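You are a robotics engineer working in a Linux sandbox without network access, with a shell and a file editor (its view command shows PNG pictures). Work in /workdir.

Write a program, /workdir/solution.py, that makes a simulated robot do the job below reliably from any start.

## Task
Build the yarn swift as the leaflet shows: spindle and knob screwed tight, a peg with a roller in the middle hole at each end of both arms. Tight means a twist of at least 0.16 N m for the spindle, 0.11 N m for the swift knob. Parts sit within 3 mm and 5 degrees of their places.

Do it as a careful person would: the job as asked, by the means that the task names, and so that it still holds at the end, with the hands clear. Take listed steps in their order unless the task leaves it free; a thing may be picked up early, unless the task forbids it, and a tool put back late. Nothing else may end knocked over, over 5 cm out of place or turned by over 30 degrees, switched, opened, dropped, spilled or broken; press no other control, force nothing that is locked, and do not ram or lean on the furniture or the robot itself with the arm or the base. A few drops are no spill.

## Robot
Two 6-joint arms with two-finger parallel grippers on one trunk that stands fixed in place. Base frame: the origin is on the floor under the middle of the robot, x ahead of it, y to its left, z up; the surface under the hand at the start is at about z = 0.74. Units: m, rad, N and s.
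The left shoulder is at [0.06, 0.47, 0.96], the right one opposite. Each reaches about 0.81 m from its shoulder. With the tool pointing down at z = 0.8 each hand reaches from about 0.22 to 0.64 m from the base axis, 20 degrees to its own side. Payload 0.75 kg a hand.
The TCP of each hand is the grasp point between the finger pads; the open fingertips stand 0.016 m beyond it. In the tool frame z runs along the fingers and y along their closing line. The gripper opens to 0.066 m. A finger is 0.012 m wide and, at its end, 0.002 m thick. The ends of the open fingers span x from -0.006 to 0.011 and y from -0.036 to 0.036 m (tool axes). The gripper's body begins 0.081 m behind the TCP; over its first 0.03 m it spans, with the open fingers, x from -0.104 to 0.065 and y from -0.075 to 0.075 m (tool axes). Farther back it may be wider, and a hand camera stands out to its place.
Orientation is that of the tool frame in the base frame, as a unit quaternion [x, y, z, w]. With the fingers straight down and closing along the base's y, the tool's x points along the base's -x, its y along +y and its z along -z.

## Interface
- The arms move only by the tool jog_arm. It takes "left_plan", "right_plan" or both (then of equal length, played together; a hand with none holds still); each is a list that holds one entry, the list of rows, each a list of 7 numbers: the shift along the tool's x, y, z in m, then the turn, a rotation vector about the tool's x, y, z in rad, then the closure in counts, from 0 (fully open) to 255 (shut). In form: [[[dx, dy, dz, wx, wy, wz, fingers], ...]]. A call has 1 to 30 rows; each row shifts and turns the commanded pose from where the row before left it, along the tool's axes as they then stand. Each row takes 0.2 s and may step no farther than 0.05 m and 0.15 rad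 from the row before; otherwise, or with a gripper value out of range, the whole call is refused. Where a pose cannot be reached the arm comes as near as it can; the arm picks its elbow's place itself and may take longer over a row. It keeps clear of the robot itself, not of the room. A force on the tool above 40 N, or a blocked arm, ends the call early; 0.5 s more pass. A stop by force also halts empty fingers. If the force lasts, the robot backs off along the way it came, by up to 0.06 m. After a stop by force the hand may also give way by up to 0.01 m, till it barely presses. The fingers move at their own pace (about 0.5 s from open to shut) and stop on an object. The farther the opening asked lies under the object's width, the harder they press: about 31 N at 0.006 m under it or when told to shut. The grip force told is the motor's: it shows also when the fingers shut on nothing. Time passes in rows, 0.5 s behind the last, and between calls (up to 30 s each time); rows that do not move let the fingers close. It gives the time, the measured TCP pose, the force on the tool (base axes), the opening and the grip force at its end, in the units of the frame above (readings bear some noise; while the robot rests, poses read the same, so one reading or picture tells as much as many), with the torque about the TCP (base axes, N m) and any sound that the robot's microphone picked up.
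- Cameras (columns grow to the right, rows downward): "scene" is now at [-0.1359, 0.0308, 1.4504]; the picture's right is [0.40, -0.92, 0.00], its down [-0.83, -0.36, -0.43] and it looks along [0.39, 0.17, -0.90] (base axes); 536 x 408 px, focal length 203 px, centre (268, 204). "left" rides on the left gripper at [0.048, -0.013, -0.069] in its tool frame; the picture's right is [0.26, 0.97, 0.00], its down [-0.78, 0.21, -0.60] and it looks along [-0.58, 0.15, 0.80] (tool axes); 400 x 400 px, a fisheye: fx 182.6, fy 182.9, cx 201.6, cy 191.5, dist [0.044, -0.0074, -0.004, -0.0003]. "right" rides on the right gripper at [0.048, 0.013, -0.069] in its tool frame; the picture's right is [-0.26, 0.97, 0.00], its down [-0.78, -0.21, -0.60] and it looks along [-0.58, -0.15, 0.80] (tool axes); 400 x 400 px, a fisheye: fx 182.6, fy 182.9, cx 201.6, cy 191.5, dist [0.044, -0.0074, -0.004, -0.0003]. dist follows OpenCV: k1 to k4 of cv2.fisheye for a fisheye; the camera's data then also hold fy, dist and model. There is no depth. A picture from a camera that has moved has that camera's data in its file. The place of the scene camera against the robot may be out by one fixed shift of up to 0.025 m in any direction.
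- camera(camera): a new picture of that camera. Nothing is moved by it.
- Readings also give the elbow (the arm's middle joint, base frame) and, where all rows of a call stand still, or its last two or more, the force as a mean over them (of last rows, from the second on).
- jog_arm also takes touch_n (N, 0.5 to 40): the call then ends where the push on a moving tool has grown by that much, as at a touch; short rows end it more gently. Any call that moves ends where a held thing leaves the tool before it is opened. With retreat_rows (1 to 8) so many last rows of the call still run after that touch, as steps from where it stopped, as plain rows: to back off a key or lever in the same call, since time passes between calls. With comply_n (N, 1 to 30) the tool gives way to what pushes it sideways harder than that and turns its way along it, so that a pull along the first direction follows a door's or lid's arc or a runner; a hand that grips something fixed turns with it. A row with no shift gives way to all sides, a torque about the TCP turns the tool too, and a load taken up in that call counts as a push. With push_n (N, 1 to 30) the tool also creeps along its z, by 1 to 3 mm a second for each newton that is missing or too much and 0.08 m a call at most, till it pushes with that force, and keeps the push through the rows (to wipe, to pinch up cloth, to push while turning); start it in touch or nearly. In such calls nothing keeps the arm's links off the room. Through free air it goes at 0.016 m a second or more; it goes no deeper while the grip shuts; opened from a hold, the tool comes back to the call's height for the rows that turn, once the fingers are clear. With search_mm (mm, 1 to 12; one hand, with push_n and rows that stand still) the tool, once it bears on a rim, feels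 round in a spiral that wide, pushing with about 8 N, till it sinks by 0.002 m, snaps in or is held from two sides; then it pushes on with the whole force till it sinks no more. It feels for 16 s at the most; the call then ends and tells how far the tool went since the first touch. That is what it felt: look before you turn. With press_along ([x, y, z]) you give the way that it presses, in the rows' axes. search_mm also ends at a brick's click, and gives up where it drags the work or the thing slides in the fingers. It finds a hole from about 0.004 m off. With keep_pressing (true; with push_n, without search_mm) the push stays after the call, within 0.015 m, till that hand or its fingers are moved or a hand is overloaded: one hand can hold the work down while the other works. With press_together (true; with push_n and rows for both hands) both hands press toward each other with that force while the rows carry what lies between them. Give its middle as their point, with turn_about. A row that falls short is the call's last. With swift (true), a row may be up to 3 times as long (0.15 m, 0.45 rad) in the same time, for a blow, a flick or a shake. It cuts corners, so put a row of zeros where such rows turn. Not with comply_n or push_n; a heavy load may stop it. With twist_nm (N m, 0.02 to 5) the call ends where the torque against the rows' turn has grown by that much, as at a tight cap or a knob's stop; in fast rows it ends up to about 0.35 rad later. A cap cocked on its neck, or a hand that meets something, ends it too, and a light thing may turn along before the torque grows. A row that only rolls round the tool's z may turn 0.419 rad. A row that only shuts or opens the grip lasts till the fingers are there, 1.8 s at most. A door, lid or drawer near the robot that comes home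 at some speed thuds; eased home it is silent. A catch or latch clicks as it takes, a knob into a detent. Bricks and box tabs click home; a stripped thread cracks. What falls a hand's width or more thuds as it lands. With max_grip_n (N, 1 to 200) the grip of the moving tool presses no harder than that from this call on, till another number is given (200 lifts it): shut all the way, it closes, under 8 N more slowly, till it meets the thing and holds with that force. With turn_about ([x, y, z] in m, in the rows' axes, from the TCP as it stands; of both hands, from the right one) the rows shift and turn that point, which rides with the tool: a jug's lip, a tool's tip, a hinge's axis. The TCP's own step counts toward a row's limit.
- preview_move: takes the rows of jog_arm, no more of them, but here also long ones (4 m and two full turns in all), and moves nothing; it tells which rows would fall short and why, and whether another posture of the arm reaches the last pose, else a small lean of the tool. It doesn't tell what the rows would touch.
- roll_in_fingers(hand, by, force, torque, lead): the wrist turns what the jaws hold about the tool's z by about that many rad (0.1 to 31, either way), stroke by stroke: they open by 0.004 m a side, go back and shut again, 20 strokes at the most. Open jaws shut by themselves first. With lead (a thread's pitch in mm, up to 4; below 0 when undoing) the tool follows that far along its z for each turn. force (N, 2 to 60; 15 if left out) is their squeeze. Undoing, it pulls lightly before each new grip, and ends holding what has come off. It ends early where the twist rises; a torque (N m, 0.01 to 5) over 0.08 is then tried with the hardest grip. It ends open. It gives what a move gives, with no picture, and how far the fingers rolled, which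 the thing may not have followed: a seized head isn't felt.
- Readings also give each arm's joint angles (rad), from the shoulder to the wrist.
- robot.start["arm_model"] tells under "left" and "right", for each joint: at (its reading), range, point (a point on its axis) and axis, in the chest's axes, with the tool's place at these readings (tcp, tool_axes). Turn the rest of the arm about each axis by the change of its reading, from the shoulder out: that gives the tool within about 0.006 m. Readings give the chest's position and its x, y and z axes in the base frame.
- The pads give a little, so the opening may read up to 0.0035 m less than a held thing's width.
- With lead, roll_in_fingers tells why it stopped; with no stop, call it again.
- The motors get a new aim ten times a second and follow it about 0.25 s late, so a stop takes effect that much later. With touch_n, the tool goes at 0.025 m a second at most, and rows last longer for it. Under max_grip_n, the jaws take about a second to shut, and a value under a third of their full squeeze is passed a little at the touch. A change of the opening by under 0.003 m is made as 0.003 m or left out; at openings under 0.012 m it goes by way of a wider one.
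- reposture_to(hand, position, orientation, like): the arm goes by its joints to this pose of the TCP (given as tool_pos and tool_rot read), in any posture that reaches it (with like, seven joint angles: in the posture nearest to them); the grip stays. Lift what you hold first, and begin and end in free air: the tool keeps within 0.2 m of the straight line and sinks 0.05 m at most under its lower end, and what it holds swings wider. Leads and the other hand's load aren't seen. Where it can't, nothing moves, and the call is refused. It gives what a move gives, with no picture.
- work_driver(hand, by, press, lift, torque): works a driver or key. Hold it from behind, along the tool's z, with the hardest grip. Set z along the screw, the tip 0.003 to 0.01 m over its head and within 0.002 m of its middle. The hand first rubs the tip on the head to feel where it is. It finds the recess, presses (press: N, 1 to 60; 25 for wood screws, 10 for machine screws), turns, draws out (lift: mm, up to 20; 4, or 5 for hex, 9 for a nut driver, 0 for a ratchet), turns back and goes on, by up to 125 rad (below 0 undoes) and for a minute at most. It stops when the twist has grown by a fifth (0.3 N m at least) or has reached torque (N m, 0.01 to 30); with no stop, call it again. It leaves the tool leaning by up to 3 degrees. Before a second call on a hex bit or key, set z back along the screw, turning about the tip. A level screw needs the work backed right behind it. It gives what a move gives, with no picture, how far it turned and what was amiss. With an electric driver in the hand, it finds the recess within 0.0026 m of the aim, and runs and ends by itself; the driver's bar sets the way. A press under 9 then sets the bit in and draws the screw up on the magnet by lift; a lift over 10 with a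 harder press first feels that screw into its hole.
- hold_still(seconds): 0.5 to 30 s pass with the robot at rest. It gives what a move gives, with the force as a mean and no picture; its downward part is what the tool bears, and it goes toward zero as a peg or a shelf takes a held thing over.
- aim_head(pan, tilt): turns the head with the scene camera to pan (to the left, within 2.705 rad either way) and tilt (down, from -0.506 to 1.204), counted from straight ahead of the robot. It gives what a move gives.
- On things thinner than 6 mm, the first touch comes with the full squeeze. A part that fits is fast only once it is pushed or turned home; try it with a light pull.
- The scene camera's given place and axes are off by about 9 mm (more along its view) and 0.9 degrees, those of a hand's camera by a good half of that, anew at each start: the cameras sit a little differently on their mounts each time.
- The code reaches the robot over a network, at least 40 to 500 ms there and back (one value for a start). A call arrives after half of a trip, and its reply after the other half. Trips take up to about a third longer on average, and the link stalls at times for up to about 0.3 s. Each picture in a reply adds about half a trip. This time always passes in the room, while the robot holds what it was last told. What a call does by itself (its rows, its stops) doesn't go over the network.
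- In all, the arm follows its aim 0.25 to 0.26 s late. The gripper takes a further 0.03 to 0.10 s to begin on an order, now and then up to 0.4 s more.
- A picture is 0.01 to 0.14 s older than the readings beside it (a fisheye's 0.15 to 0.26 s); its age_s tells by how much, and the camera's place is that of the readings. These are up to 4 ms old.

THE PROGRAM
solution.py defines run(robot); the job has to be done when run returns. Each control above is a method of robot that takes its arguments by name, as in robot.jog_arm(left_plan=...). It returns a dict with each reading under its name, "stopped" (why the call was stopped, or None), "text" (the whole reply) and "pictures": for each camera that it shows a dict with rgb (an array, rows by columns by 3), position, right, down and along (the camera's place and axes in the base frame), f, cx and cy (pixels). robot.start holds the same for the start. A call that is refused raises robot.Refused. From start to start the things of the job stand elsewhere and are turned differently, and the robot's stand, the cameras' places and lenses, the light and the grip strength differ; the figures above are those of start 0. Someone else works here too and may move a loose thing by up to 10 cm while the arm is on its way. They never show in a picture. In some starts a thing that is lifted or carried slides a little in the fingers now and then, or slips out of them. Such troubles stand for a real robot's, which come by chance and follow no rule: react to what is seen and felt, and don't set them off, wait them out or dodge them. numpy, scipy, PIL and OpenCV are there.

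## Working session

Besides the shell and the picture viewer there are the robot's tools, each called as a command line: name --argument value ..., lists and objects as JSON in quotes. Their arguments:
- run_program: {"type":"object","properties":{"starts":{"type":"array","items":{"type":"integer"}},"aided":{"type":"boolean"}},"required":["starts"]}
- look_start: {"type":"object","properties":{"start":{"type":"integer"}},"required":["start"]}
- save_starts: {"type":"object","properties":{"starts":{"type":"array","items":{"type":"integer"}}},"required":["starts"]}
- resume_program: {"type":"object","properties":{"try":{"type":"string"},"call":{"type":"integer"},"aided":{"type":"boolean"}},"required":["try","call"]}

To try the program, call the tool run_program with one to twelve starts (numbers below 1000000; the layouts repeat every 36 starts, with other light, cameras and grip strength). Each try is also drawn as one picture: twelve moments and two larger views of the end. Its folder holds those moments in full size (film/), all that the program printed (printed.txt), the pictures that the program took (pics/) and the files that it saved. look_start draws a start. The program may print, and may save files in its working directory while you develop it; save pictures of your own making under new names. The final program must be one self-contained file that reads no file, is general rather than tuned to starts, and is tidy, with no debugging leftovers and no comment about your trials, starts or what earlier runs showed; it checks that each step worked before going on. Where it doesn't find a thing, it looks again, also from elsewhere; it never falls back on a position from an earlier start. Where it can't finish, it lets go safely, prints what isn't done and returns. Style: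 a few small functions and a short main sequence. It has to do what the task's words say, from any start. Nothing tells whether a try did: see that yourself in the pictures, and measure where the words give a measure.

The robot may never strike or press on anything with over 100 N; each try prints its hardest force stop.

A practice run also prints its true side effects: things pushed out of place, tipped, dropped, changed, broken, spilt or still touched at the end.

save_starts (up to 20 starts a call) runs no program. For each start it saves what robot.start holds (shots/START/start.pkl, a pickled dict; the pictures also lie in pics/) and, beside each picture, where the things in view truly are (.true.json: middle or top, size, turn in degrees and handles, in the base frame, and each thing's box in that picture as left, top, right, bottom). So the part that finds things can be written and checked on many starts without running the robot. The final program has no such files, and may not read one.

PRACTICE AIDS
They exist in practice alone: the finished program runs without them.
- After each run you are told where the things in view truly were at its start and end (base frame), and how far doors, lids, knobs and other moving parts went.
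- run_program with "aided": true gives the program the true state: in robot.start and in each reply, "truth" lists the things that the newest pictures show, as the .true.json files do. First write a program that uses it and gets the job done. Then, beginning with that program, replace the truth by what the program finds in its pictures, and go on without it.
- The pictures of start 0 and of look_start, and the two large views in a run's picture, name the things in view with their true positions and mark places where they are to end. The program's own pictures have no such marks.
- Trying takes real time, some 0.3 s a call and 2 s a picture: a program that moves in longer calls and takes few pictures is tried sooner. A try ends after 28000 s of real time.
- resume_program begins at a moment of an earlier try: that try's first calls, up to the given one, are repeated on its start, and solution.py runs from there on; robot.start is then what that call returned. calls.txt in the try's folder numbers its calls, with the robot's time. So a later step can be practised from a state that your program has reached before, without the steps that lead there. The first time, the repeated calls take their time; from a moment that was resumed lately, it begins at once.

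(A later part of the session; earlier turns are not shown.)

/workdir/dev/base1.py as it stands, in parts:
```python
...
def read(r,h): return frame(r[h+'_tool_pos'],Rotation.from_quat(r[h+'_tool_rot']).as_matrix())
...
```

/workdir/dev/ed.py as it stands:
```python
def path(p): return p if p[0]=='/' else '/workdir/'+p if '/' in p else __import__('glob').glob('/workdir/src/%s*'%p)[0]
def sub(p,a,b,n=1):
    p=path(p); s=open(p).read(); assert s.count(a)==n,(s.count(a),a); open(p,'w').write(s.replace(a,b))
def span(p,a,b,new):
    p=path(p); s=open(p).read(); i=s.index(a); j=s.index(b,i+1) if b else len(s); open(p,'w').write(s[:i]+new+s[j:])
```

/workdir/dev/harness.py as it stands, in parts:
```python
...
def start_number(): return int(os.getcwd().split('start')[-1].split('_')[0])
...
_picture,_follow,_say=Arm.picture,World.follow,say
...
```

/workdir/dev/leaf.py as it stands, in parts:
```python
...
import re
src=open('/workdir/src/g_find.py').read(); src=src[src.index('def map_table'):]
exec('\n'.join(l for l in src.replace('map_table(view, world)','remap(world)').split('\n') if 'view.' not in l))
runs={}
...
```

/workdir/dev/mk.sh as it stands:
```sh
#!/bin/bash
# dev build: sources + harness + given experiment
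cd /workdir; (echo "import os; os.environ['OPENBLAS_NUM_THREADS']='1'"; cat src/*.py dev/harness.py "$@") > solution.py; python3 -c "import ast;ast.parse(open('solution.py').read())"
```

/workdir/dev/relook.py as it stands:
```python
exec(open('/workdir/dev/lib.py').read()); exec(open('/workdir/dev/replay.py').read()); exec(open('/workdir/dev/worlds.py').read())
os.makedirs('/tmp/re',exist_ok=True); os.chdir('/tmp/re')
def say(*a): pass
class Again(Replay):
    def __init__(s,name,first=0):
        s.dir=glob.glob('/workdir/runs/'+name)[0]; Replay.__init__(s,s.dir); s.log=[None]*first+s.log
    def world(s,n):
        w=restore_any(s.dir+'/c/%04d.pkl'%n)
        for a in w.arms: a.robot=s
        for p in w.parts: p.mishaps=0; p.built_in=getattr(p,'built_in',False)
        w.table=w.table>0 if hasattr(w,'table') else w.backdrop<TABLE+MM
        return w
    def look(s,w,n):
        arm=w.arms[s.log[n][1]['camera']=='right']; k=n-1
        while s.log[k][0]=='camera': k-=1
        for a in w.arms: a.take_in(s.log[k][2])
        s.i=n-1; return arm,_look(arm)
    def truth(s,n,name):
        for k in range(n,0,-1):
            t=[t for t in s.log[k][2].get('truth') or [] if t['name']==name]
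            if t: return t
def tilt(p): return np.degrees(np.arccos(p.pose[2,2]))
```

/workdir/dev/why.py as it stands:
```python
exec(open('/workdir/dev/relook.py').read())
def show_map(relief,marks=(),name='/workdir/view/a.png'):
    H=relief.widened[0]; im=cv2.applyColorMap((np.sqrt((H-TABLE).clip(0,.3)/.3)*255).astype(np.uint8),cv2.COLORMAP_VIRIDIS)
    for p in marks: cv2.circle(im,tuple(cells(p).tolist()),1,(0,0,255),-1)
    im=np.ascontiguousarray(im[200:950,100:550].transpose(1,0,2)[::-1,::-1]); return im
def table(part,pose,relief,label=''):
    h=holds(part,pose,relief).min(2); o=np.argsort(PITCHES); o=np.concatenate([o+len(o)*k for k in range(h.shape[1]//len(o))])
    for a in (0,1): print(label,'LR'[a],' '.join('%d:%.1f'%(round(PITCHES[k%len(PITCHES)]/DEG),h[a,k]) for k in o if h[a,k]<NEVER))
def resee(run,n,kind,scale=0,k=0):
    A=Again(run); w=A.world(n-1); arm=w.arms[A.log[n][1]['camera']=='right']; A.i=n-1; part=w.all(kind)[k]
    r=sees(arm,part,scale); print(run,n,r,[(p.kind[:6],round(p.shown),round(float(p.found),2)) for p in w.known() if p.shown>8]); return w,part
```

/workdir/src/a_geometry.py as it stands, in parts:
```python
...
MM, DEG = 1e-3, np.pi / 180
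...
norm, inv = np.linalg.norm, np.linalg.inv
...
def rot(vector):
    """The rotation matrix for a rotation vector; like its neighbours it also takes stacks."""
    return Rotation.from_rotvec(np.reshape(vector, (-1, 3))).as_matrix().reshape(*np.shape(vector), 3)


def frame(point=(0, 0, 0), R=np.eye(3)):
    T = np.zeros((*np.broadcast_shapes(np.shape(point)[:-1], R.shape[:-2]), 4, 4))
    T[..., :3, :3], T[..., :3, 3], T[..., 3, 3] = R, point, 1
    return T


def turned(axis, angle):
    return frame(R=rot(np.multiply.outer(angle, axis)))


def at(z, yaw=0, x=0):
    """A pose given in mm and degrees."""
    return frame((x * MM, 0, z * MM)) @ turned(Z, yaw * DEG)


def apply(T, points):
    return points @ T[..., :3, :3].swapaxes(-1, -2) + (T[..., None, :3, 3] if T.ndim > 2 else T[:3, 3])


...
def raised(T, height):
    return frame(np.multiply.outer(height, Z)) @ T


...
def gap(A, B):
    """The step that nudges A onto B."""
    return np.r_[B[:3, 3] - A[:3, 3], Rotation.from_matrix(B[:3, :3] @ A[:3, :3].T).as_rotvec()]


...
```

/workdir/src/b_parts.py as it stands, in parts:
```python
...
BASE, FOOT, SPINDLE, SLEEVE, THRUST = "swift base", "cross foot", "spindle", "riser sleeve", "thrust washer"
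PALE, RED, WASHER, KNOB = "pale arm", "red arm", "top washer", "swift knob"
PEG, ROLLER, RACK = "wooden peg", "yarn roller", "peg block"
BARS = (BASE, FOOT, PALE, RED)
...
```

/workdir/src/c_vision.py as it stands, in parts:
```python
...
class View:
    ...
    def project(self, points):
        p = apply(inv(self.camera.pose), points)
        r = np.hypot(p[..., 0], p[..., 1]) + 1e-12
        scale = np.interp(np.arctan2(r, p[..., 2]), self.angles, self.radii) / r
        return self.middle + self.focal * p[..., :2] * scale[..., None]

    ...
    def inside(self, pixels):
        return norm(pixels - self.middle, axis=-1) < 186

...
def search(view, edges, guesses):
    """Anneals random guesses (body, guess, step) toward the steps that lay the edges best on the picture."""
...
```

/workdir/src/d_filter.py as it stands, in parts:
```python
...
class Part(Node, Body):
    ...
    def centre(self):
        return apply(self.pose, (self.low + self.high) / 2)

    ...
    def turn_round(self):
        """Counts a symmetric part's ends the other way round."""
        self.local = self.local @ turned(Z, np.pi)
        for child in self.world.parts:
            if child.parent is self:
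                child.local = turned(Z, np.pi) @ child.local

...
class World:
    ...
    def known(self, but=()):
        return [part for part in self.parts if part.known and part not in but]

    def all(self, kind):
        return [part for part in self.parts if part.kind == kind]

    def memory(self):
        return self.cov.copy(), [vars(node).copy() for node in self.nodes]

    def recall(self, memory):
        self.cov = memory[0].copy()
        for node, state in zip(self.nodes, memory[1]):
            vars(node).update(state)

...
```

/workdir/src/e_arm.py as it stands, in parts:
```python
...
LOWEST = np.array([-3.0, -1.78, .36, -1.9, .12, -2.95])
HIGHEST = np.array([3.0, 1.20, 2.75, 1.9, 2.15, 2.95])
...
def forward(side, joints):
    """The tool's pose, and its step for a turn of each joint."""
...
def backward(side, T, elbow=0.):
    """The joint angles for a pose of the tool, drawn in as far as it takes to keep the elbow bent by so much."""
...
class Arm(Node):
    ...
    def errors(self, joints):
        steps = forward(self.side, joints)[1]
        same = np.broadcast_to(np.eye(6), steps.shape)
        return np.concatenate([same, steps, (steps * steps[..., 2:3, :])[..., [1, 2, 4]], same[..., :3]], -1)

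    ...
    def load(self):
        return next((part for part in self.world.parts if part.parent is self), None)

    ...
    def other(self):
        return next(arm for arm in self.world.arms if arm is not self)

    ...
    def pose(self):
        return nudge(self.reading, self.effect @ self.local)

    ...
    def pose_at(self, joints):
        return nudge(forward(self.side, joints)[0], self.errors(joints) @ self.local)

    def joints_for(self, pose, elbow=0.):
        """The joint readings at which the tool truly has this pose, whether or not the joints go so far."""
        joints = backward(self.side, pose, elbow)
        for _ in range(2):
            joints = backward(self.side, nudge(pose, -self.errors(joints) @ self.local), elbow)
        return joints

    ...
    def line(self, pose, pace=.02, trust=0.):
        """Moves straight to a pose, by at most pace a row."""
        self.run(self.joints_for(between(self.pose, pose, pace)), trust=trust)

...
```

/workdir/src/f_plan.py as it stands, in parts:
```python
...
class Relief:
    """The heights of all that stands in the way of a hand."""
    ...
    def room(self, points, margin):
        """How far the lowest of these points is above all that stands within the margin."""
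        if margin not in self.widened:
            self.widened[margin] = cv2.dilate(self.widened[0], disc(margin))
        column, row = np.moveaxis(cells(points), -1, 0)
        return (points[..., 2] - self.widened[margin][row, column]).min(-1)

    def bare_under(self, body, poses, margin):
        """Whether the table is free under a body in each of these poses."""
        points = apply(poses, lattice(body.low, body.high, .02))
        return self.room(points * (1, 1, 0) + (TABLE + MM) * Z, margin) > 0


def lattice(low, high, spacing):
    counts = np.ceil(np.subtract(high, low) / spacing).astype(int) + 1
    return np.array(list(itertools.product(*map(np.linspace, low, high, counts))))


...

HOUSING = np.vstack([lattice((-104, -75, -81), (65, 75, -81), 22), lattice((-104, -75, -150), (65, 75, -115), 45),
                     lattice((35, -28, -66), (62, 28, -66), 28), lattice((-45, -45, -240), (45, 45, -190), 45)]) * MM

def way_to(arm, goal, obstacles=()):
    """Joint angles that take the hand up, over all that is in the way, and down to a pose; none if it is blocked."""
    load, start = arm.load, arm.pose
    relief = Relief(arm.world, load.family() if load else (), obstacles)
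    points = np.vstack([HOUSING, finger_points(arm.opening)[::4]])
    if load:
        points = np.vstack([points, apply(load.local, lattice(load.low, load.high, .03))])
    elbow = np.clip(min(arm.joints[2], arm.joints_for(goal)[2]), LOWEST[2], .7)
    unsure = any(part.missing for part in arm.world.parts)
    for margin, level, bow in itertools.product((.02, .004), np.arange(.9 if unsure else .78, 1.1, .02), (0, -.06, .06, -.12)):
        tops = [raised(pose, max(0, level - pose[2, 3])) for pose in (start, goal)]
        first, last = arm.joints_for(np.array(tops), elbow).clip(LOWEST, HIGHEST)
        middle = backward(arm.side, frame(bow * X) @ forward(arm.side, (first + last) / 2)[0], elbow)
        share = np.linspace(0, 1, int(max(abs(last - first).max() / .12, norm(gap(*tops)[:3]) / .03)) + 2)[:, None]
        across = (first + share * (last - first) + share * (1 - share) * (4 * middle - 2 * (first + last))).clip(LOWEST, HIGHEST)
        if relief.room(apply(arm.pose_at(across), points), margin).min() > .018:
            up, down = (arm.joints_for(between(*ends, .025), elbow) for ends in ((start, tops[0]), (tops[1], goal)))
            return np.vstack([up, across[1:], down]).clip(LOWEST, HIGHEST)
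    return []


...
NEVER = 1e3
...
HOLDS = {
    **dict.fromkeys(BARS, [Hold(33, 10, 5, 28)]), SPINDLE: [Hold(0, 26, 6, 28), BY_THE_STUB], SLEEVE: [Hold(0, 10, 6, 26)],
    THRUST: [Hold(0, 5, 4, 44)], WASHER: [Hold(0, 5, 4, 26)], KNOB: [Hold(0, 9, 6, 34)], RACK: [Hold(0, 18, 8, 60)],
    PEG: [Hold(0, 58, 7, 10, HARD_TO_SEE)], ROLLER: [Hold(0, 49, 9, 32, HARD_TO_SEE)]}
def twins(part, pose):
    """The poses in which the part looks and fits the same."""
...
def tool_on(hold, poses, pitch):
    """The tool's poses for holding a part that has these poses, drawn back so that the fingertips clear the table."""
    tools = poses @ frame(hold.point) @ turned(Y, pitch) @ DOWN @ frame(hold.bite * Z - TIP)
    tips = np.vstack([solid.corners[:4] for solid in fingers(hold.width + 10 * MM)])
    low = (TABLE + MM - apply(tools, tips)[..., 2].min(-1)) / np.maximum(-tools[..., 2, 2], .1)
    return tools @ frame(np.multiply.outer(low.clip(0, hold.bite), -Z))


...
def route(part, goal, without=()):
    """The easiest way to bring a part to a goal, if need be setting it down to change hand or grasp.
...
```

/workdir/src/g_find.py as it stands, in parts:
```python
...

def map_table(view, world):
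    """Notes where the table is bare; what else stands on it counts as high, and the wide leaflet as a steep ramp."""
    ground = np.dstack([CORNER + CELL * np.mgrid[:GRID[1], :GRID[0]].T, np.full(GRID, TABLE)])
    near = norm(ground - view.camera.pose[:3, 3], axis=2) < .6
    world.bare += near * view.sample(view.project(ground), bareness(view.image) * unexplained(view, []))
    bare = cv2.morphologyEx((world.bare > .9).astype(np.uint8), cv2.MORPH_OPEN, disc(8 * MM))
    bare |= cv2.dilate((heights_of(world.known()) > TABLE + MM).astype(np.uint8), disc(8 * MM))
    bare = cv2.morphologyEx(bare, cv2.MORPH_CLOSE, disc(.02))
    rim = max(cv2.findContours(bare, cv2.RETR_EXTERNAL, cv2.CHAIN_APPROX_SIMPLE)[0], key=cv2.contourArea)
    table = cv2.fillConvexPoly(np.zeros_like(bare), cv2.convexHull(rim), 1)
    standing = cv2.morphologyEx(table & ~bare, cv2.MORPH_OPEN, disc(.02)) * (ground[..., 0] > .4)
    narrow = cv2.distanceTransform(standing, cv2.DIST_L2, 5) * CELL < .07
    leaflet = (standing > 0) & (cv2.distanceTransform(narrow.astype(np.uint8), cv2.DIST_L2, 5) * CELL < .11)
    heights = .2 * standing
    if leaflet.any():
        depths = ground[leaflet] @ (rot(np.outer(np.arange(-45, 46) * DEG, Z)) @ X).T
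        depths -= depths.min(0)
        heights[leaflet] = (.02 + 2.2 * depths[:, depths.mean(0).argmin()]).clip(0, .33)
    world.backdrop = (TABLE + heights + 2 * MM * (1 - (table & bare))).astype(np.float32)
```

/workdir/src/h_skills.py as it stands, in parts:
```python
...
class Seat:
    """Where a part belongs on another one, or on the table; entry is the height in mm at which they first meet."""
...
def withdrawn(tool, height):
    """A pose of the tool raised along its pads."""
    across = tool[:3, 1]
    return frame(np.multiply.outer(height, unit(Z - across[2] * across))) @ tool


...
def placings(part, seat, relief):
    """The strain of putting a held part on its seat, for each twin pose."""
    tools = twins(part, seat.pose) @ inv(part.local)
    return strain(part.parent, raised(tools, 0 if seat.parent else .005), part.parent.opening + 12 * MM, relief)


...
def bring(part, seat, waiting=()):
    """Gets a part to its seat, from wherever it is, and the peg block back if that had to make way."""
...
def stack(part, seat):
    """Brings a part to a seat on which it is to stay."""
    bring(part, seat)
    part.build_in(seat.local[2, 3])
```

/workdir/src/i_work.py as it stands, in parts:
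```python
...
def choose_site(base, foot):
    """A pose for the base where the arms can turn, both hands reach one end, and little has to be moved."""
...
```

View /workdir/view/l4.png

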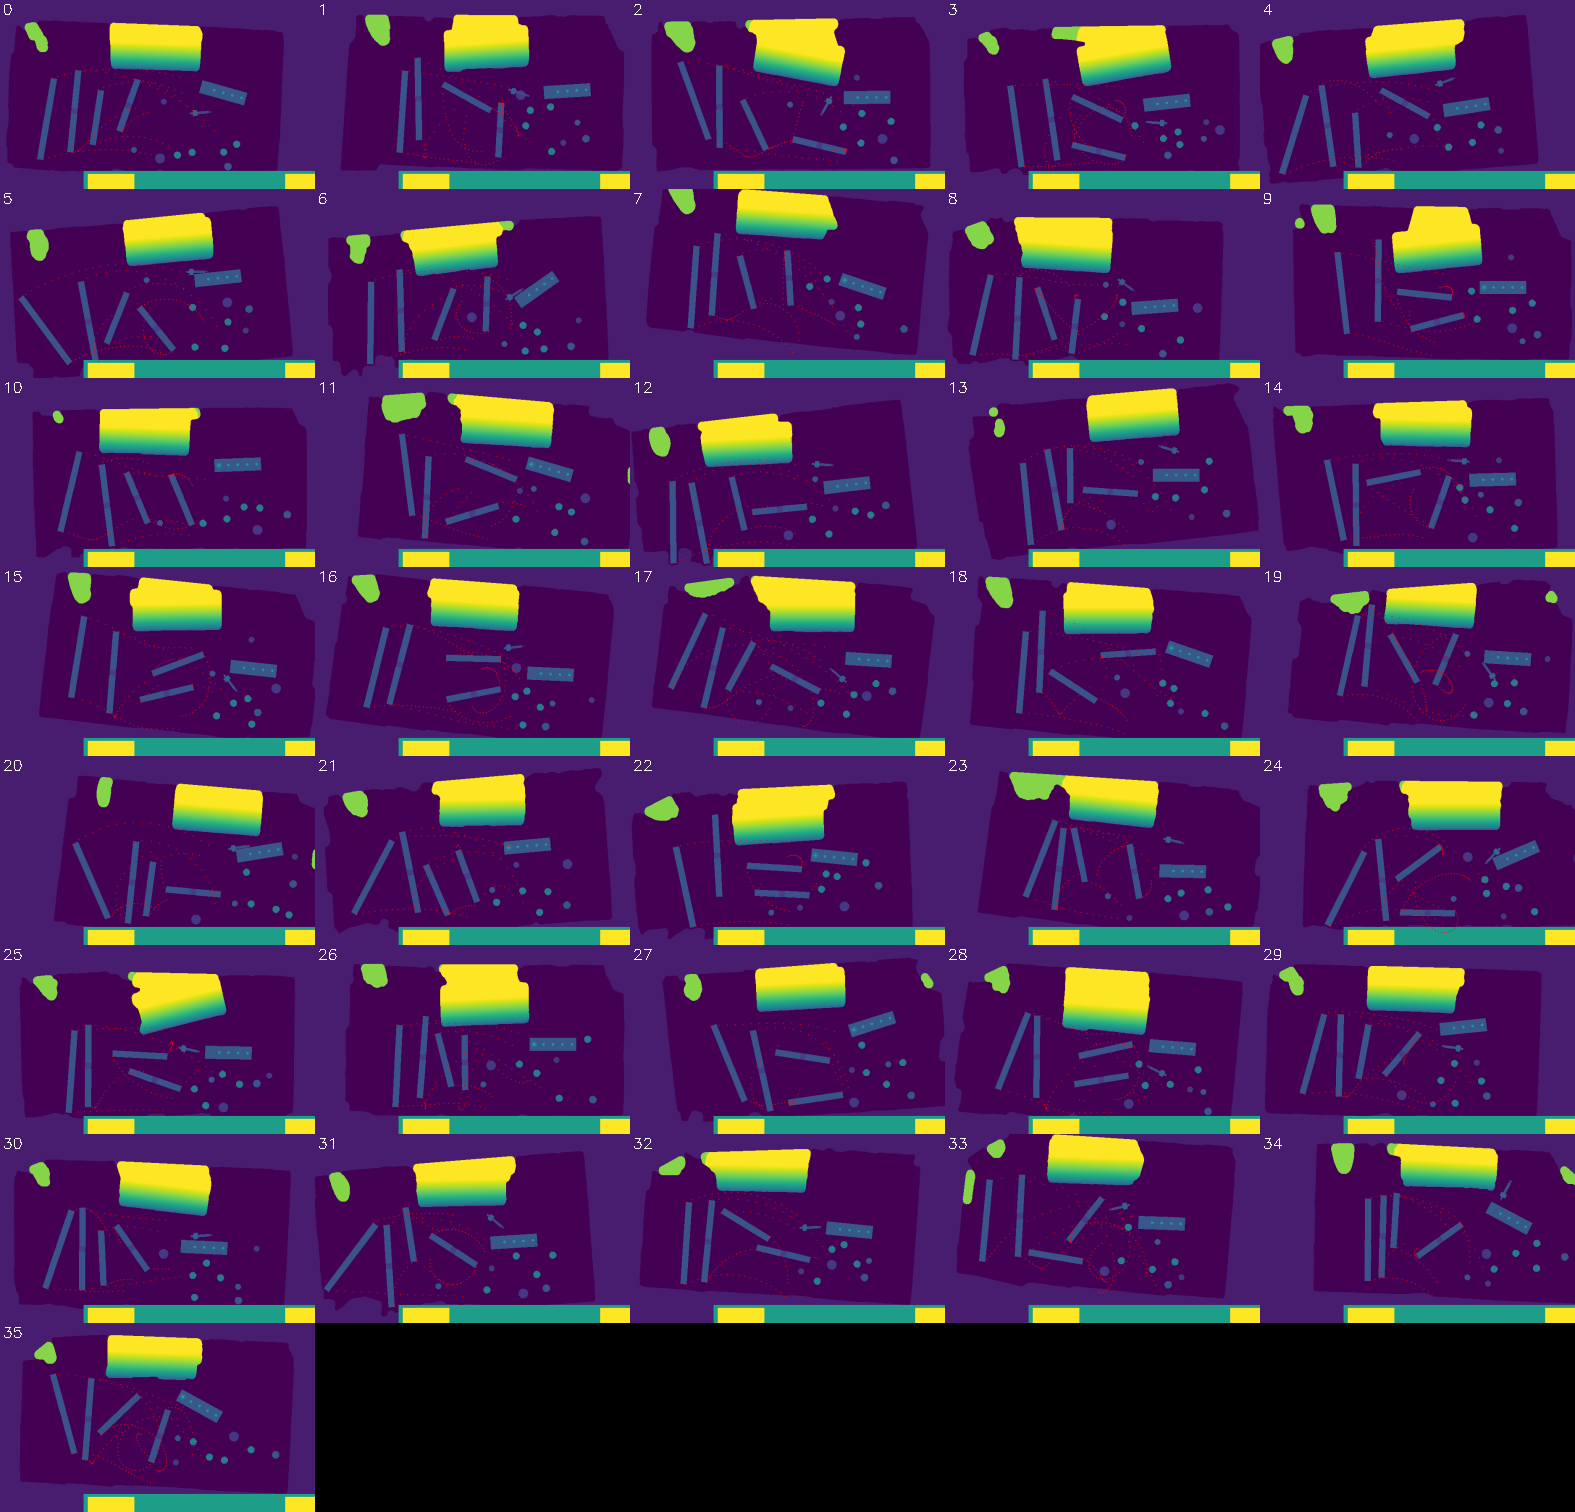

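```bash
cd /workdir && cat > /tmp/t.py <<'E'
exec(open('/workdir/dev/leaf.py').read().split('runs={}')[0])
for name in ('052_start2025','*_start166'):
    A=Again(name); n=int(re.search(r'\[\s*(\d+) +\d+\] CHECKPOINT after survey',open(A.dir+'/log.txt').read())[1]); w=A.world(n); p=w.all(PALE)[0]
    table(p,p.pose,Relief(w,but=[p]),'old'); remap(w); R=Relief(w,but=[p]); table(p,p.pose,R,'new')
    for pitch in (0,10,20,28,35,-10,-20):
      for tw in twins(p,p.pose):
        T=tool_on(HOLDS[PALE][0],tw,pitch*DEG); j=w.arms[0].joints_for(T); print(pitch,(T[:3,3]*1000).round(),j.round(2).tolist(),round(R.room(apply(T,HOUSING),.004)*1000),end=' | ')
      print()
E
python3 /tmp/t.py
```

```text
old L -28:1.3 -20:0.2 -10:0.1 0:0.0 10:1.4
old R 
new L 
new R 
0 [599. 436. 762.] [0.07, 0.9, 1.15, -0.02, 1.06, 0.11] -165 | 0 [526. 437. 762.] [0.08, 0.69, 1.59, -0.02, 0.84, -3.02] 88 | 
10 [601. 436. 761.] [0.07, 1.07, 0.84, -0.01, 1.38, 0.1] -216 | 10 [524. 437. 761.] [0.09, 0.61, 1.76, -0.04, 0.56, -3.0] 83 | 
20 [603. 436. 760.] [0.07, 1.4, 0.2, -0.0, 1.86, 0.1] -264 | 20 [522. 437. 760.] [0.09, 0.56, 1.92, -0.1, 0.28, -2.94] 61 | 
28 [604. 436. 759.] [0.06, 1.42, 0.2, 0.0, 1.98, 0.1] -290 | 28 [521. 437. 759.] [0.1, 0.54, 2.03, -0.42, 0.06, -2.62] 42 | 
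35 [605. 436. 758.] [0.06, 1.44, 0.2, 0.01, 2.09, 0.1] -308 | 35 [520. 437. 758.] [0.1, 0.55, 2.12, -2.76, 0.11, -0.27] 24 | 
-10 [597. 436. 762.] [0.08, 0.79, 1.39, -0.03, 0.76, 0.12] -108 | -10 [528. 437. 762.] [0.08, 0.79, 1.38, -0.01, 1.11, -3.03] 77 | 
-20 [595. 436. 762.] [0.08, 0.72, 1.58, -0.07, 0.46, 0.15] -50 | -20 [530. 437. 762.] [0.07, 0.93, 1.15, -0.0, 1.38, -3.04] -1 | 
old L -28:1.5 -20:0.3 -10:0.1 0:0.0 10:0.3 20:1.2
old R 
new L -28:2.1 -20:4.9 -10:4.7 0:4.6 10:1.3 20:1.2
new R 
0 [561. 586. 762.] [-0.23, 0.82, 1.32, -0.01, 0.96, -0.16] 88 | 0 [488. 582. 762.] [-0.26, 0.63, 1.71, -0.01, 0.77, 2.95] 88 | 
10 [563. 586. 761.] [-0.22, 0.95, 1.08, -0.04, 1.25, -0.14] 83 | 10 [486. 582. 761.] [-0.28, 0.56, 1.88, 0.06, 0.5, 2.87] 83 | 
20 [565. 586. 760.] [-0.21, 1.13, 0.74, -0.06, 1.58, -0.14] 61 | 20 [484. 582. 760.] [-0.3, 0.51, 2.02, 0.29, 0.24, 2.64] 60 | 
28 [566. 586. 759.] [-0.2, 1.42, 0.2, -0.09, 1.97, -0.15] 42 | 28 [483. 582. 759.] [-0.32, 0.5, 2.13, 1.27, 0.09, 1.64] 42 | 
35 [567. 586. 758.] [-0.2, 1.44, 0.2, -0.1, 2.07, -0.16] 24 | 35 [482. 581. 758.] [-0.34, 0.51, 2.2, 2.4, 0.2, 0.5] 24 | 
-10 [559. 586. 762.] [-0.24, 0.72, 1.53, 0.04, 0.68, -0.21] 77 | -10 [490. 582. 762.] [-0.24, 0.72, 1.53, -0.05, 1.03, 2.99] 77 | 
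-20 [557. 586. 762.] [-0.26, 0.66, 1.71, 0.15, 0.4, -0.32] 63 | -20 [492. 582. 762.] [-0.23, 0.84, 1.32, -0.07, 1.28, 3.0] 63 | 
```

```bash
cd /workdir && cat > /tmp/t.py <<'E'
exec(open('/workdir/dev/why.py').read())
import re
st=pickle.load(open('/workdir/shots/0/start.pkl','rb')); print([j['range'] for j in st['arm_model']['left']['joints']] if 'joints' in st['arm_model']['left'] else st['arm_model']['left'])
ims=[]
for name in ('052_start2017','052_start2023'):
  A=Again(name)
  ns=[int(m) for m in re.findall(r'\[\s*(\d+) +\d+\] WATCHED',open(A.dir+'/log.txt').read())]
  for n in ns[:9:3]:
    w=A.world(n-1); arm=w.arms[A.log[n][1]['camera']=='right']; A.i=n-1; view=_picture(arm)
    im=cv2.resize((255*((view.image*arm.table_colour).clip(0,255)/255)**.6).astype(np.uint8)[...,::-1],None,fx=1.25,fy=1.25).copy()
    for u in view.project(apply(arm.other.pose,HOUSING[HOUSING[:,2]>-.082])):
        if np.isfinite(u).all(): cv2.circle(im,tuple((u*1.25).round().astype(int).tolist()),1,(0,0,255),-1)
    ims.append(im)
cv2.imwrite('/workdir/view/l5.png',np.vstack([np.hstack(ims[:3]),np.hstack(ims[3:])]))
E
python3 /tmp/t.py
```

```text
{'at': [0.24173, 0.16441, 0.0, 1.4118, -0.0007, 1.58965, 0.23946], 'range': [[-3.05433, 3.05433], [-1.81514, 1.22173], [0.0, 0.0], [0.03491, 3.10669], [-3.05433, 3.05433], [-1.8326, 2.19911], [-3.05433, 3.05433]], 'point': [[0.06, 0.47, -0.048], [0.06, 0.47, 0.0], [0.06, 0.47, 0.0], [0.1647, 0.4442, 0.2862], [0.3589, 0.3963, 0.2851], [0.456, 0.3724, 0.2845], [0.4535, 0.3731, 0.1798]], 'axis': [[0.0, 0.0, -1.0], [0.2393, 0.9709, 0.0], [0.0, 0.0, 0.0], [0.2393, 0.9709, 0.0], [-0.9709, 0.2393, 0.0055], [0.2393, 0.9709, 0.0007], [0.0235, -0.0065, 0.9997]], 'slides': [False, False, False, False, False, False, False], 'tcp': [0.4514, 0.3737, 0.0849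], 'tool_axes': [[-0.9997, 0.0014, 0.0227], [0.0015, 1.0, 0.0065], [-0.0227, 0.0065, -0.9997]]}
```

View /workdir/view/l5.png

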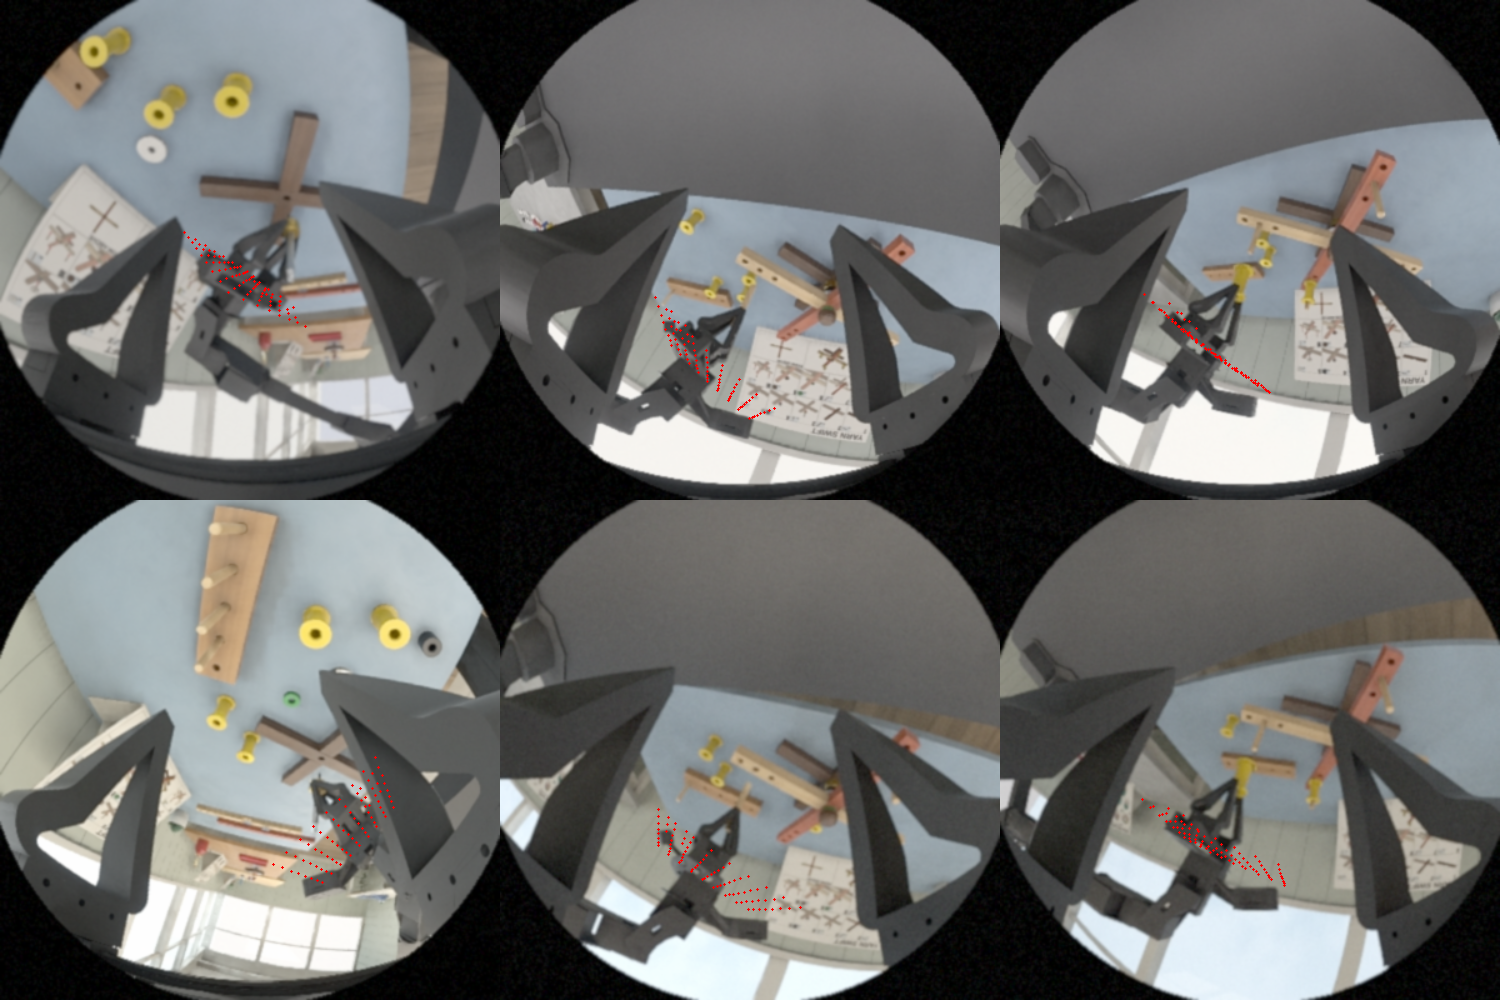

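```bash
cd /workdir && cat > /tmp/t.py <<'E'
exec(open('/workdir/dev/why.py').read())
import re
G=np.mgrid[-180:101:4,-120:121:4,-240:21:4].transpose(1,2,3,0); P=G.reshape(-1,3)*MM; free=np.zeros(len(P)); N=0
for d in sorted(glob.glob('/workdir/runs/049_*')+glob.glob('/workdir/runs/052_*')+glob.glob('/workdir/runs/047_*')):
  A=Again(d.split('/')[-1])
  for n in [int(m) for m in re.findall(r'\[\s*(\d+) +\d+\] WATCHED',open(A.dir+'/log.txt').read())]:
    w=A.world(n-1); arm=w.arms[A.log[n][1]['camera']=='right']; A.i=n-1; view=_picture(arm); _follow(w,view)
    u=view.project(apply(arm.other.pose,P)); ok=view.inside(u); u=np.nan_to_num(u).round().astype(int).clip(0,399)
    free+=ok&(view.image[...,0][u[:,1],u[:,0]]>.62); N+=1
np.save('/tmp/free.npy',free.reshape(G.shape[:3])); print(N)
E
python3 /tmp/t.py; cat > /tmp/t3.py <<'E'
import numpy as np,cv2
F=np.load('/tmp/free.npy'); ims=[]
def pic(M,x0,y0,label):
    im=cv2.applyColorMap((255-M.clip(0,40)*6).astype(np.uint8),cv2.COLORMAP_VIRIDIS); im=cv2.resize(im,None,fx=5,fy=5,interpolation=0); im=cv2.copyMakeBorder(im,0,360-im.shape[0],0,360-im.shape[1],0)
    for v in range(-250,151,50):
        a=int((v-y0)/4*5+2); b=int((v-x0)/4*5+2); cv2.line(im,(a,0),(a,360),(0,0,255) if v==0 else (160,160,160)); cv2.line(im,(0,b),(360,b),(0,0,255) if v==0 else (160,160,160))
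    cv2.putText(im,label,(2,14),0,.5,(255,255,255)); ims.append(im)
pic(F.min(1),-180,-240,'x down, z right'); pic(F.min(0),-120,-240,'y down, z right')
for z in (-48,-60,-72,-84,-96,-108,-120,-136,-152,-180): pic(F[:,:,(z+240)//4],-180,-120,'x down, y right z=%d'%z)
cv2.imwrite('/workdir/view/l6.png',np.vstack([np.hstack(ims[i:i+4]) for i in (0,4,8)]))
E
python3 /tmp/t3.py
```

```text
182
```

View /workdir/view/l6.png

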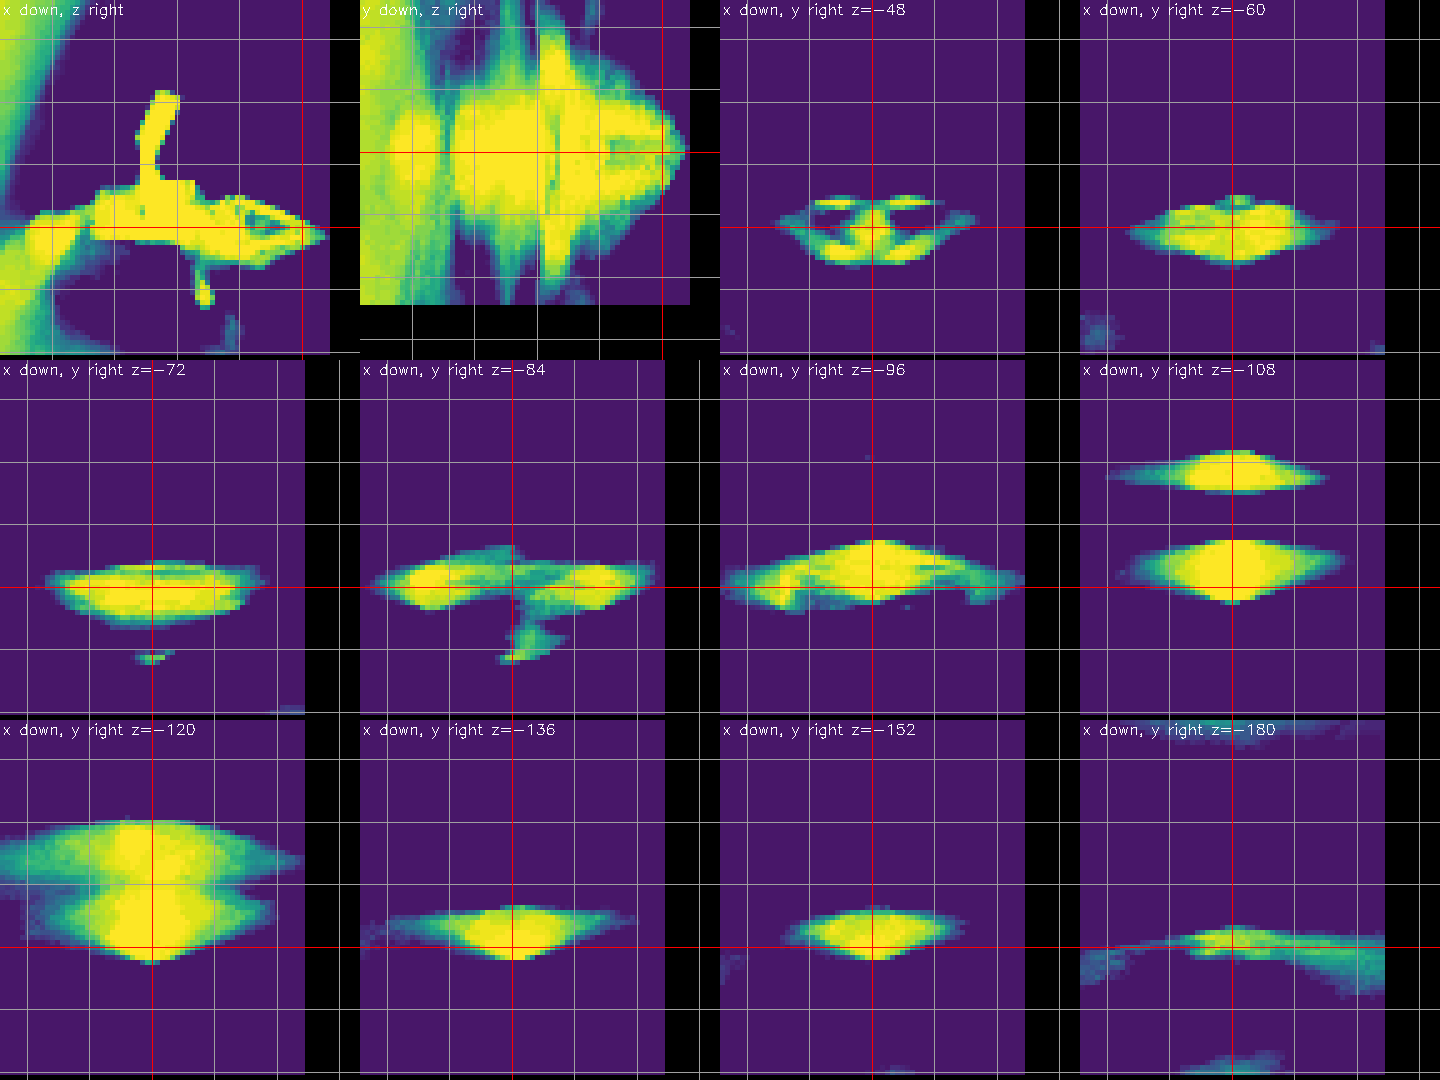

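```bash
cd /workdir && cat > /tmp/e.py <<'E'
exec(open('/workdir/dev/ed.py').read())
span('f_','HOUSING = np.vstack','def way_to','''# Points on the hand's rail, camera, bracket and wrist.
HOUSING = np.vstack([lattice((-38, -82, -110), (35, 82, -76), (19, 19, 40)), lattice((35, -32, -90), (68, 32, -66), (19, 19, 40)),
                     lattice((-112, -34, -132), (-38, 34, -92), (19, 19, 40)), lattice((-45, -45, -240), (45, 45, -150), 45)]) * MM


''')
E
python3 /tmp/e.py; python3 dev/leaf.py l7.png | grep -v "0.84 0.84 0.90 0.90 \[\]"
```

```text
[0, 1, 2, 3, 4, 5, 6, 7, 8, 9, 10, 11, 12, 13, 14, 15, 16, 17, 18, 19, 20, 21, 22, 23, 24, 25, 26, 27, 28, 29, 30, 31, 32, 33, 34, 35]
0 _start144 posts blocked [] 0.84 0.84 0.90 0.90 ['swift knob 1.2>0.9']
3 _start291 posts blocked [] 0.90 0.84 0.90 0.90 []
4 start2020 posts blocked [] 0.84 0.88 0.90 0.90 []
5 _start293 posts blocked [] 0.84 0.84 1.11 0.90 []
6 start2022 posts blocked [] 0.84 0.84 0.92 0.90 []
8 start2024 posts blocked [] 0.84 0.86 0.90 0.90 ['riser sleeve 0.1>0.2']
9 start2025 posts blocked [] 0.84 0.84 1.09 0.96 ['pale arm 0.0>0.2']
10 start1018 posts blocked [] 0.84 0.84 0.90 0.90 ['red arm 0.2>0.0']
18 _start162 posts blocked [] 0.84 0.84 1.01 0.90 []
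19 _start163 posts blocked [] 0.92 0.84 1.00 1.00 []
22 _start166 posts blocked [] 0.84 0.84 1.08 0.92 ['pale arm 0.0>0.3', 'peg block 1.8>2.4']
25 start1033 posts blocked [] 0.84 0.84 0.90 0.92 []
26 _start314 posts blocked [] 0.84 0.84 0.93 0.91 []
28 _start316 posts blocked [] 0.84 0.84 0.91 0.92 ['cross foot 0.0>0.1']
35 _start143 posts blocked [] 0.84 0.88 0.90 0.90 []
```

```bash
cd /workdir && cat > /tmp/e.py <<'E'
exec(open('/workdir/dev/ed.py').read())
span('f_','    for margin, level, bow in itertools.product','        across = ','''    detours = [(.5, 0), *itertools.product((.5, .25, .75), (-.06, .06, -.12))]  # where along the way it bows, and how far
    for margin, level, (where, bow) in itertools.product((.02, .004), np.arange(.9 if unsure else .78, 1.1, .02), detours):
        tops = [raised(pose, max(0, level - pose[2, 3])) for pose in (start, goal)]
        first, last = arm.joints_for(np.array(tops), elbow).clip(LOWEST, HIGHEST)
        middle = backward(arm.side, frame(bow * X) @ forward(arm.side, first + where * (last - first))[0], elbow)
        steps = max(abs(last - first).max() / .12, norm(gap(*tops)[:3]) / .03) * (1 + 4 * abs(where - .5))
        share = np.linspace(0, 1, int(steps) + 2)[:, None]
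''')
E
python3 /tmp/e.py; cat > /tmp/t.py <<'E'
exec(open('/workdir/dev/leaf.py').read().split('print(sorted')[0])
rng=np.random.default_rng(1)
for k in (5,9,18,19,22,6,23,28):
    d=runs[k]; A=Again(d.split('/')[-1])
    n=int(re.search(r'\[\s*(\d+) +\d+\] CHECKPOINT after survey',open(d+'/log.txt').read())[1]); w=A.world(n); remap(w)
    base,foot=w.all(BASE)+w.all(FOOT); site=choose_site(base,foot); out=[]; t0=time.time()
    for trial in range(14):
        p=w.all(PALE)[0]; mem=w.memory(); seat=Seat(None,site@at(64))
        if trial: p.local=frame(rot(rng.uniform(0,7)*Z)@X*rng.uniform(.04,.1))@p.local@turned(Z,rng.uniform(-.15,.15))
        if not Relief(w,but=[q for q in w.known() if q.kind in (BASE,FOOT,PALE)]).bare_under(p,p.pose,.004): w.recall(mem); continue
        c,arm,hold,grasp,stop=route(p,seat.pose,without=[q for q in w.known() if q.kind in BARS])
        if stop is not None or c>=NEVER: out.append('stop' if c<NEVER else 'NEVER%.2f'%p.centre[0]); w.recall(mem); continue
        arm.reading=forward(arm.side,arm.joints_for(raised(p.pose@grasp,.035)))[0]; arm.joints=backward(arm.side,arm.reading); arm.effect=arm.errors(arm.joints); arm.opening=.028
        p.parent,p.local=arm,inv(grasp); cost=placings(p,seat,Relief(w,but=[q for q in w.known() if q.kind in BARS]))
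        way=way_to(arm,raised(twins(p,seat.pose)[cost.argmin()]@grasp,.077))
        out.append('%.2f'%arm.pose_at(way)[:,2,3].max() if len(way) else 'BLOCKED')
        w.recall(mem)
    print(k,*out,round(time.time()-t0))
E
python3 /tmp/t.py
```

```text
5 0.90 0.90 0.90 0.90 0.90 0.90 1
9 1.03 1.08 0.90 0.98 1.01 1.06 0.97 1.06 0.93 0.93 1.06 0.94 0.90 8
18 0.90 1.08 0.99 1.03 1.00 1.07 1.07 0.99 0.97 1.03 6
19 1.00 0.90 0.90 1.08 0.92 0.90 1
22 0.97 0.99 NEVER0.58 0.99 0.97 0.95 0.94 0.90 1.08 1.05 0.90 5
6 0.92 0.92 1.01 0.91 1.04 0.96 0.90 0.90 0.96 2
23 0.90 0.90 0.90 0.90 0.90 1
28 0.90 0.93 0.93 0.94 0.95 0.98 0.90 0.90 2
```

```bash
cd /workdir && sed -i 's/argmin()\]).clip(0, .33)/argmin()]).clip(0, .31)/' src/g_find.py && sed -n '/^class Pick/,/^def run/p' dev/harness.py | head -50; grep -n "limit" dev/harness.py
```

```text
class Pick(pickle.Pickler):
    def persistent_id(s,o):
        if isinstance(o,Logged): return 'robot'
        if isinstance(o,type) and globals().get(o.__name__) is o and o.__module__==__name__: return 'class:'+o.__name__
        if isinstance(o,View): return 'none'
        if isinstance(o,np.ndarray) and o.shape==GRID and getattr(DEV,'share',0):
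            f=os.path.abspath('c/map%08x.npy'%__import__('zlib').crc32(o.tobytes()))
            os.path.exists(f) or np.save(f,o if o.dtype==bool else o.astype(np.float32)); return 'map:'+f
        if isinstance(o,list):
            for k,v in SHAPES.items():
                if v is o: return 'shape:'+k
class Unpick(pickle.Unpickler):
    def persistent_load(s,p):
        return s.robot if p=='robot' else None if p=='none' else np.load(p[4:]) if p[:4]=='map:' else globals()[p[6:]] if p[:5]=='class' else SHAPES[p[6:]]
def checkpoint(state,label=''):
    os.makedirs('c',exist_ok=True); say('CHECKPOINT',label)
    with open('c/%04d.pkl'%DEV.n,'wb') as f: Pick(f,1).dump(state)
def restore(path,robot):
    u=Unpick(open(path,'rb')); u.robot=robot; DEV.n=int(path[-8:-4]); return u.load()
def true_pose(t):
    if t['tilt']>45:
        R=rot(Z*t['yaw']*DEG)@rot(X*t['tilt']*DEG)
    else: R=rot(Z*t['yaw']*DEG)
    return frame(np.array(t['centre'])-R[:,2]*t['size'][2]/2,R)
def start_number(): return int(os.getcwd().split('start')[-1].split('_')[0])
def from_truth(world):
    ts=pickle.load(open('/workdir/dev/allt.pkl','rb'))[start_number()%36]
    for t in ts:
        p=next((p for p in world.all(t['name']) if not p.known),None)
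        if p: p.put(None,true_pose(t),spread(2,2,.5,.5,.5,5) if p.kind==SPINDLE else ON_TABLE*.5); p.loose=p.kind==SPINDLE
    t=sorted([t for t in ts if t['name']==PEG],key=lambda t:t['centre'][1])[2]
    world.all(RACK)[0].put(None,frame([*t['centre'][:2],TABLE],rot(Z*t['yaw']*DEG)),ON_TABLE)
    K={0:(.2,-.085),2:(.238,-.257),3:(.26,-.06),6:(.251,-.217),8:(.214,-.04)}
    if start_number()%36 in K: world.all(KNOB)[0].put(None,frame([*K[start_number()%36],TABLE]),ON_TABLE)
def report(world): say('SEEN',' '.join('%s:%.0f/%.2f'%(p.kind.split()[-1] if p.kind not in(PALE,RED,THRUST) else p.kind.split()[0],p.shown,p.found) for p in world.known() if p.shown>8))
_picture,_follow,_say=Arm.picture,World.follow,say
def _look(arm): arm.view=_picture(arm); return _follow(arm.world,arm.view)
def picture(self):
    os.makedirs('c',exist_ok=True)
    with open('c/%04d.pkl'%DEV.n,'wb') as f: Pick(f,1).dump(self.world)
    return _picture(self)
def follow(self,view):
    DEV.notes=[]; t=time.process_time(); r=_follow(self,view); report(self); say('  wobble',mm(view.camera.parent.local[:6]),'cpu',time.process_time()-t); return r
Arm.picture,World.follow=picture,follow
class Enough(BaseException): pass
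DEV.bad=0; DEV.limit=12
def say(*a):
    _say(*a); DEV.bad+={'TROUBLE':1,'MISSING':.15,'RETRY':.4}.get(a[0] if isinstance(a[0],str) else '',0)
    if DEV.bad>DEV.limit: DEV.bad=0; raise Enough('too much trouble')

83:DEV.bad=0; DEV.limit=12
86:    if DEV.bad>DEV.limit: DEV.bad=0; raise Enough('too much trouble')
```

```bash
cd /workdir && cat > dev/x.py <<'E'
src=open('/workdir/src/g_find.py').read(); src=src[src.index('def map_table'):]
exec('\n'.join(l for l in src.replace('map_table(view, world)','remap(world)').split('\n') if 'view.' not in l))
def two_arms(world):
    remap(world)
    base, pale, red = (world.all(kind)[0] for kind in (BASE, PALE, RED))
    stack(pale, Seat(base, at(64), 42))
    if pale.local[0, 0] < 0:
        pale.turn_round()
    stack(red, Seat(pale, at(0, 90), 42))
def last_roller(world):
    remap(world); pale=world.all(PALE)[0]
    peg = max(world.all(PEG), key=lambda peg: (inv(pale.parent.pose) @ peg.pose)[0, 3])
    bring([r for r in world.all(ROLLER) if r.parent is None][0], Seat(peg, at(20 - peg.local[2, 3] / MM), 69))
_run=run
def run(robot):
    global RESUME,STEPS
    RESUME,STEPS={2025:('052_start2025/c/0445.pkl',[two_arms]),2027:('052_start2027/c/0770.pkl',[fit_knob]),2022:('052_start2022/c/1245.pkl',[last_roller])}[start_number()]
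    _run(robot)
E
bash dev/mk.sh dev/x.py
```

```text
(no output)
```

resume_program --try "052_start2025" --call 445 --aided true

```text
start 2025: the program ran to its end; ended at 914 s after 67 calls; force stops 0; side effects: none; picture: runs/053_start2025/film.png
truly, at the start (base frame, m): swift base middle [0.369, 0.156, 0.75], turned 104.0 degrees; cross foot middle [0.498, 0.216, 0.75], turned 84.0 degrees; riser sleeve middle [0.275, -0.249, 0.75], turned -178.0 degrees; thrust washer middle [0.338, -0.2, 0.744], turned -49.0 degrees; pale arm middle [0.566, 0.436, 0.75], turned -1.0 degrees; red arm middle [0.509, 0.607, 0.75], turned -174.0 degrees; top washer middle [0.675, -0.198, 0.744], turned -23.0 degrees; wooden peg middle [0.531, -0.113, 0.786], turned -90.0 degrees; yarn roller middle [0.381, -0.035, 0.765], turned -157.0 degrees; wooden peg middle [0.531, -0.158, 0.786], turned -90.0 degrees; yarn roller middle [0.515, -0.008, 0.765], turned -84.0 degrees; wooden peg middle [0.531, -0.203, 0.786], turned -90.0 degrees; yarn roller middle [0.422, -0.203, 0.765], turned -109.0 degrees; wooden peg middle [0.531, -0.248, 0.786], turned -90.0 degrees; yarn roller middle [0.456, -0.297, 0.765], turned -65.0 degrees; spindle middle [0.532, -0.068, 0.796], turned -90.0 degrees
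truly, at the end (base frame, m): swift base middle [0.399, 0.168, 0.75], turned 75.0 degrees; cross foot middle [0.399, 0.168, 0.75], turned 166.0 degrees; pale arm middle [0.399, 0.168, 0.814], turned -105.0 degrees; red arm middle [0.399, 0.169, 0.814], turned 165.0 degrees; top washer middle [0.277, -0.047, 0.744], turned 52.0 degrees; wooden peg middle [0.531, -0.114, 0.786], turned -90.0 degrees; yarn roller middle [0.381, -0.035, 0.765], turned -157.0 degrees; wooden peg middle [0.531, -0.159, 0.786], turned -90.0 degrees; yarn roller middle [0.515, -0.008, 0.765], turned -84.0 degrees; wooden peg middle [0.531, -0.204, 0.786], turned -90.0 degrees; yarn roller middle [0.422, -0.203, 0.765], turned -109.0 degrees; wooden peg middle [0.531, -0.249, 0.786], turned -90.0 degrees; yarn roller middle [0.456, -0.297, 0.765], turned -65.0 degrees; spindle middle [0.399, 0.168, 0.794], turned -27.0 degrees; swift knob middle [0.277, 0.027, 0.75], turned -38.0 degrees; peg block middle [0.531, -0.159, 0.751], turned -90.0 degrees
```

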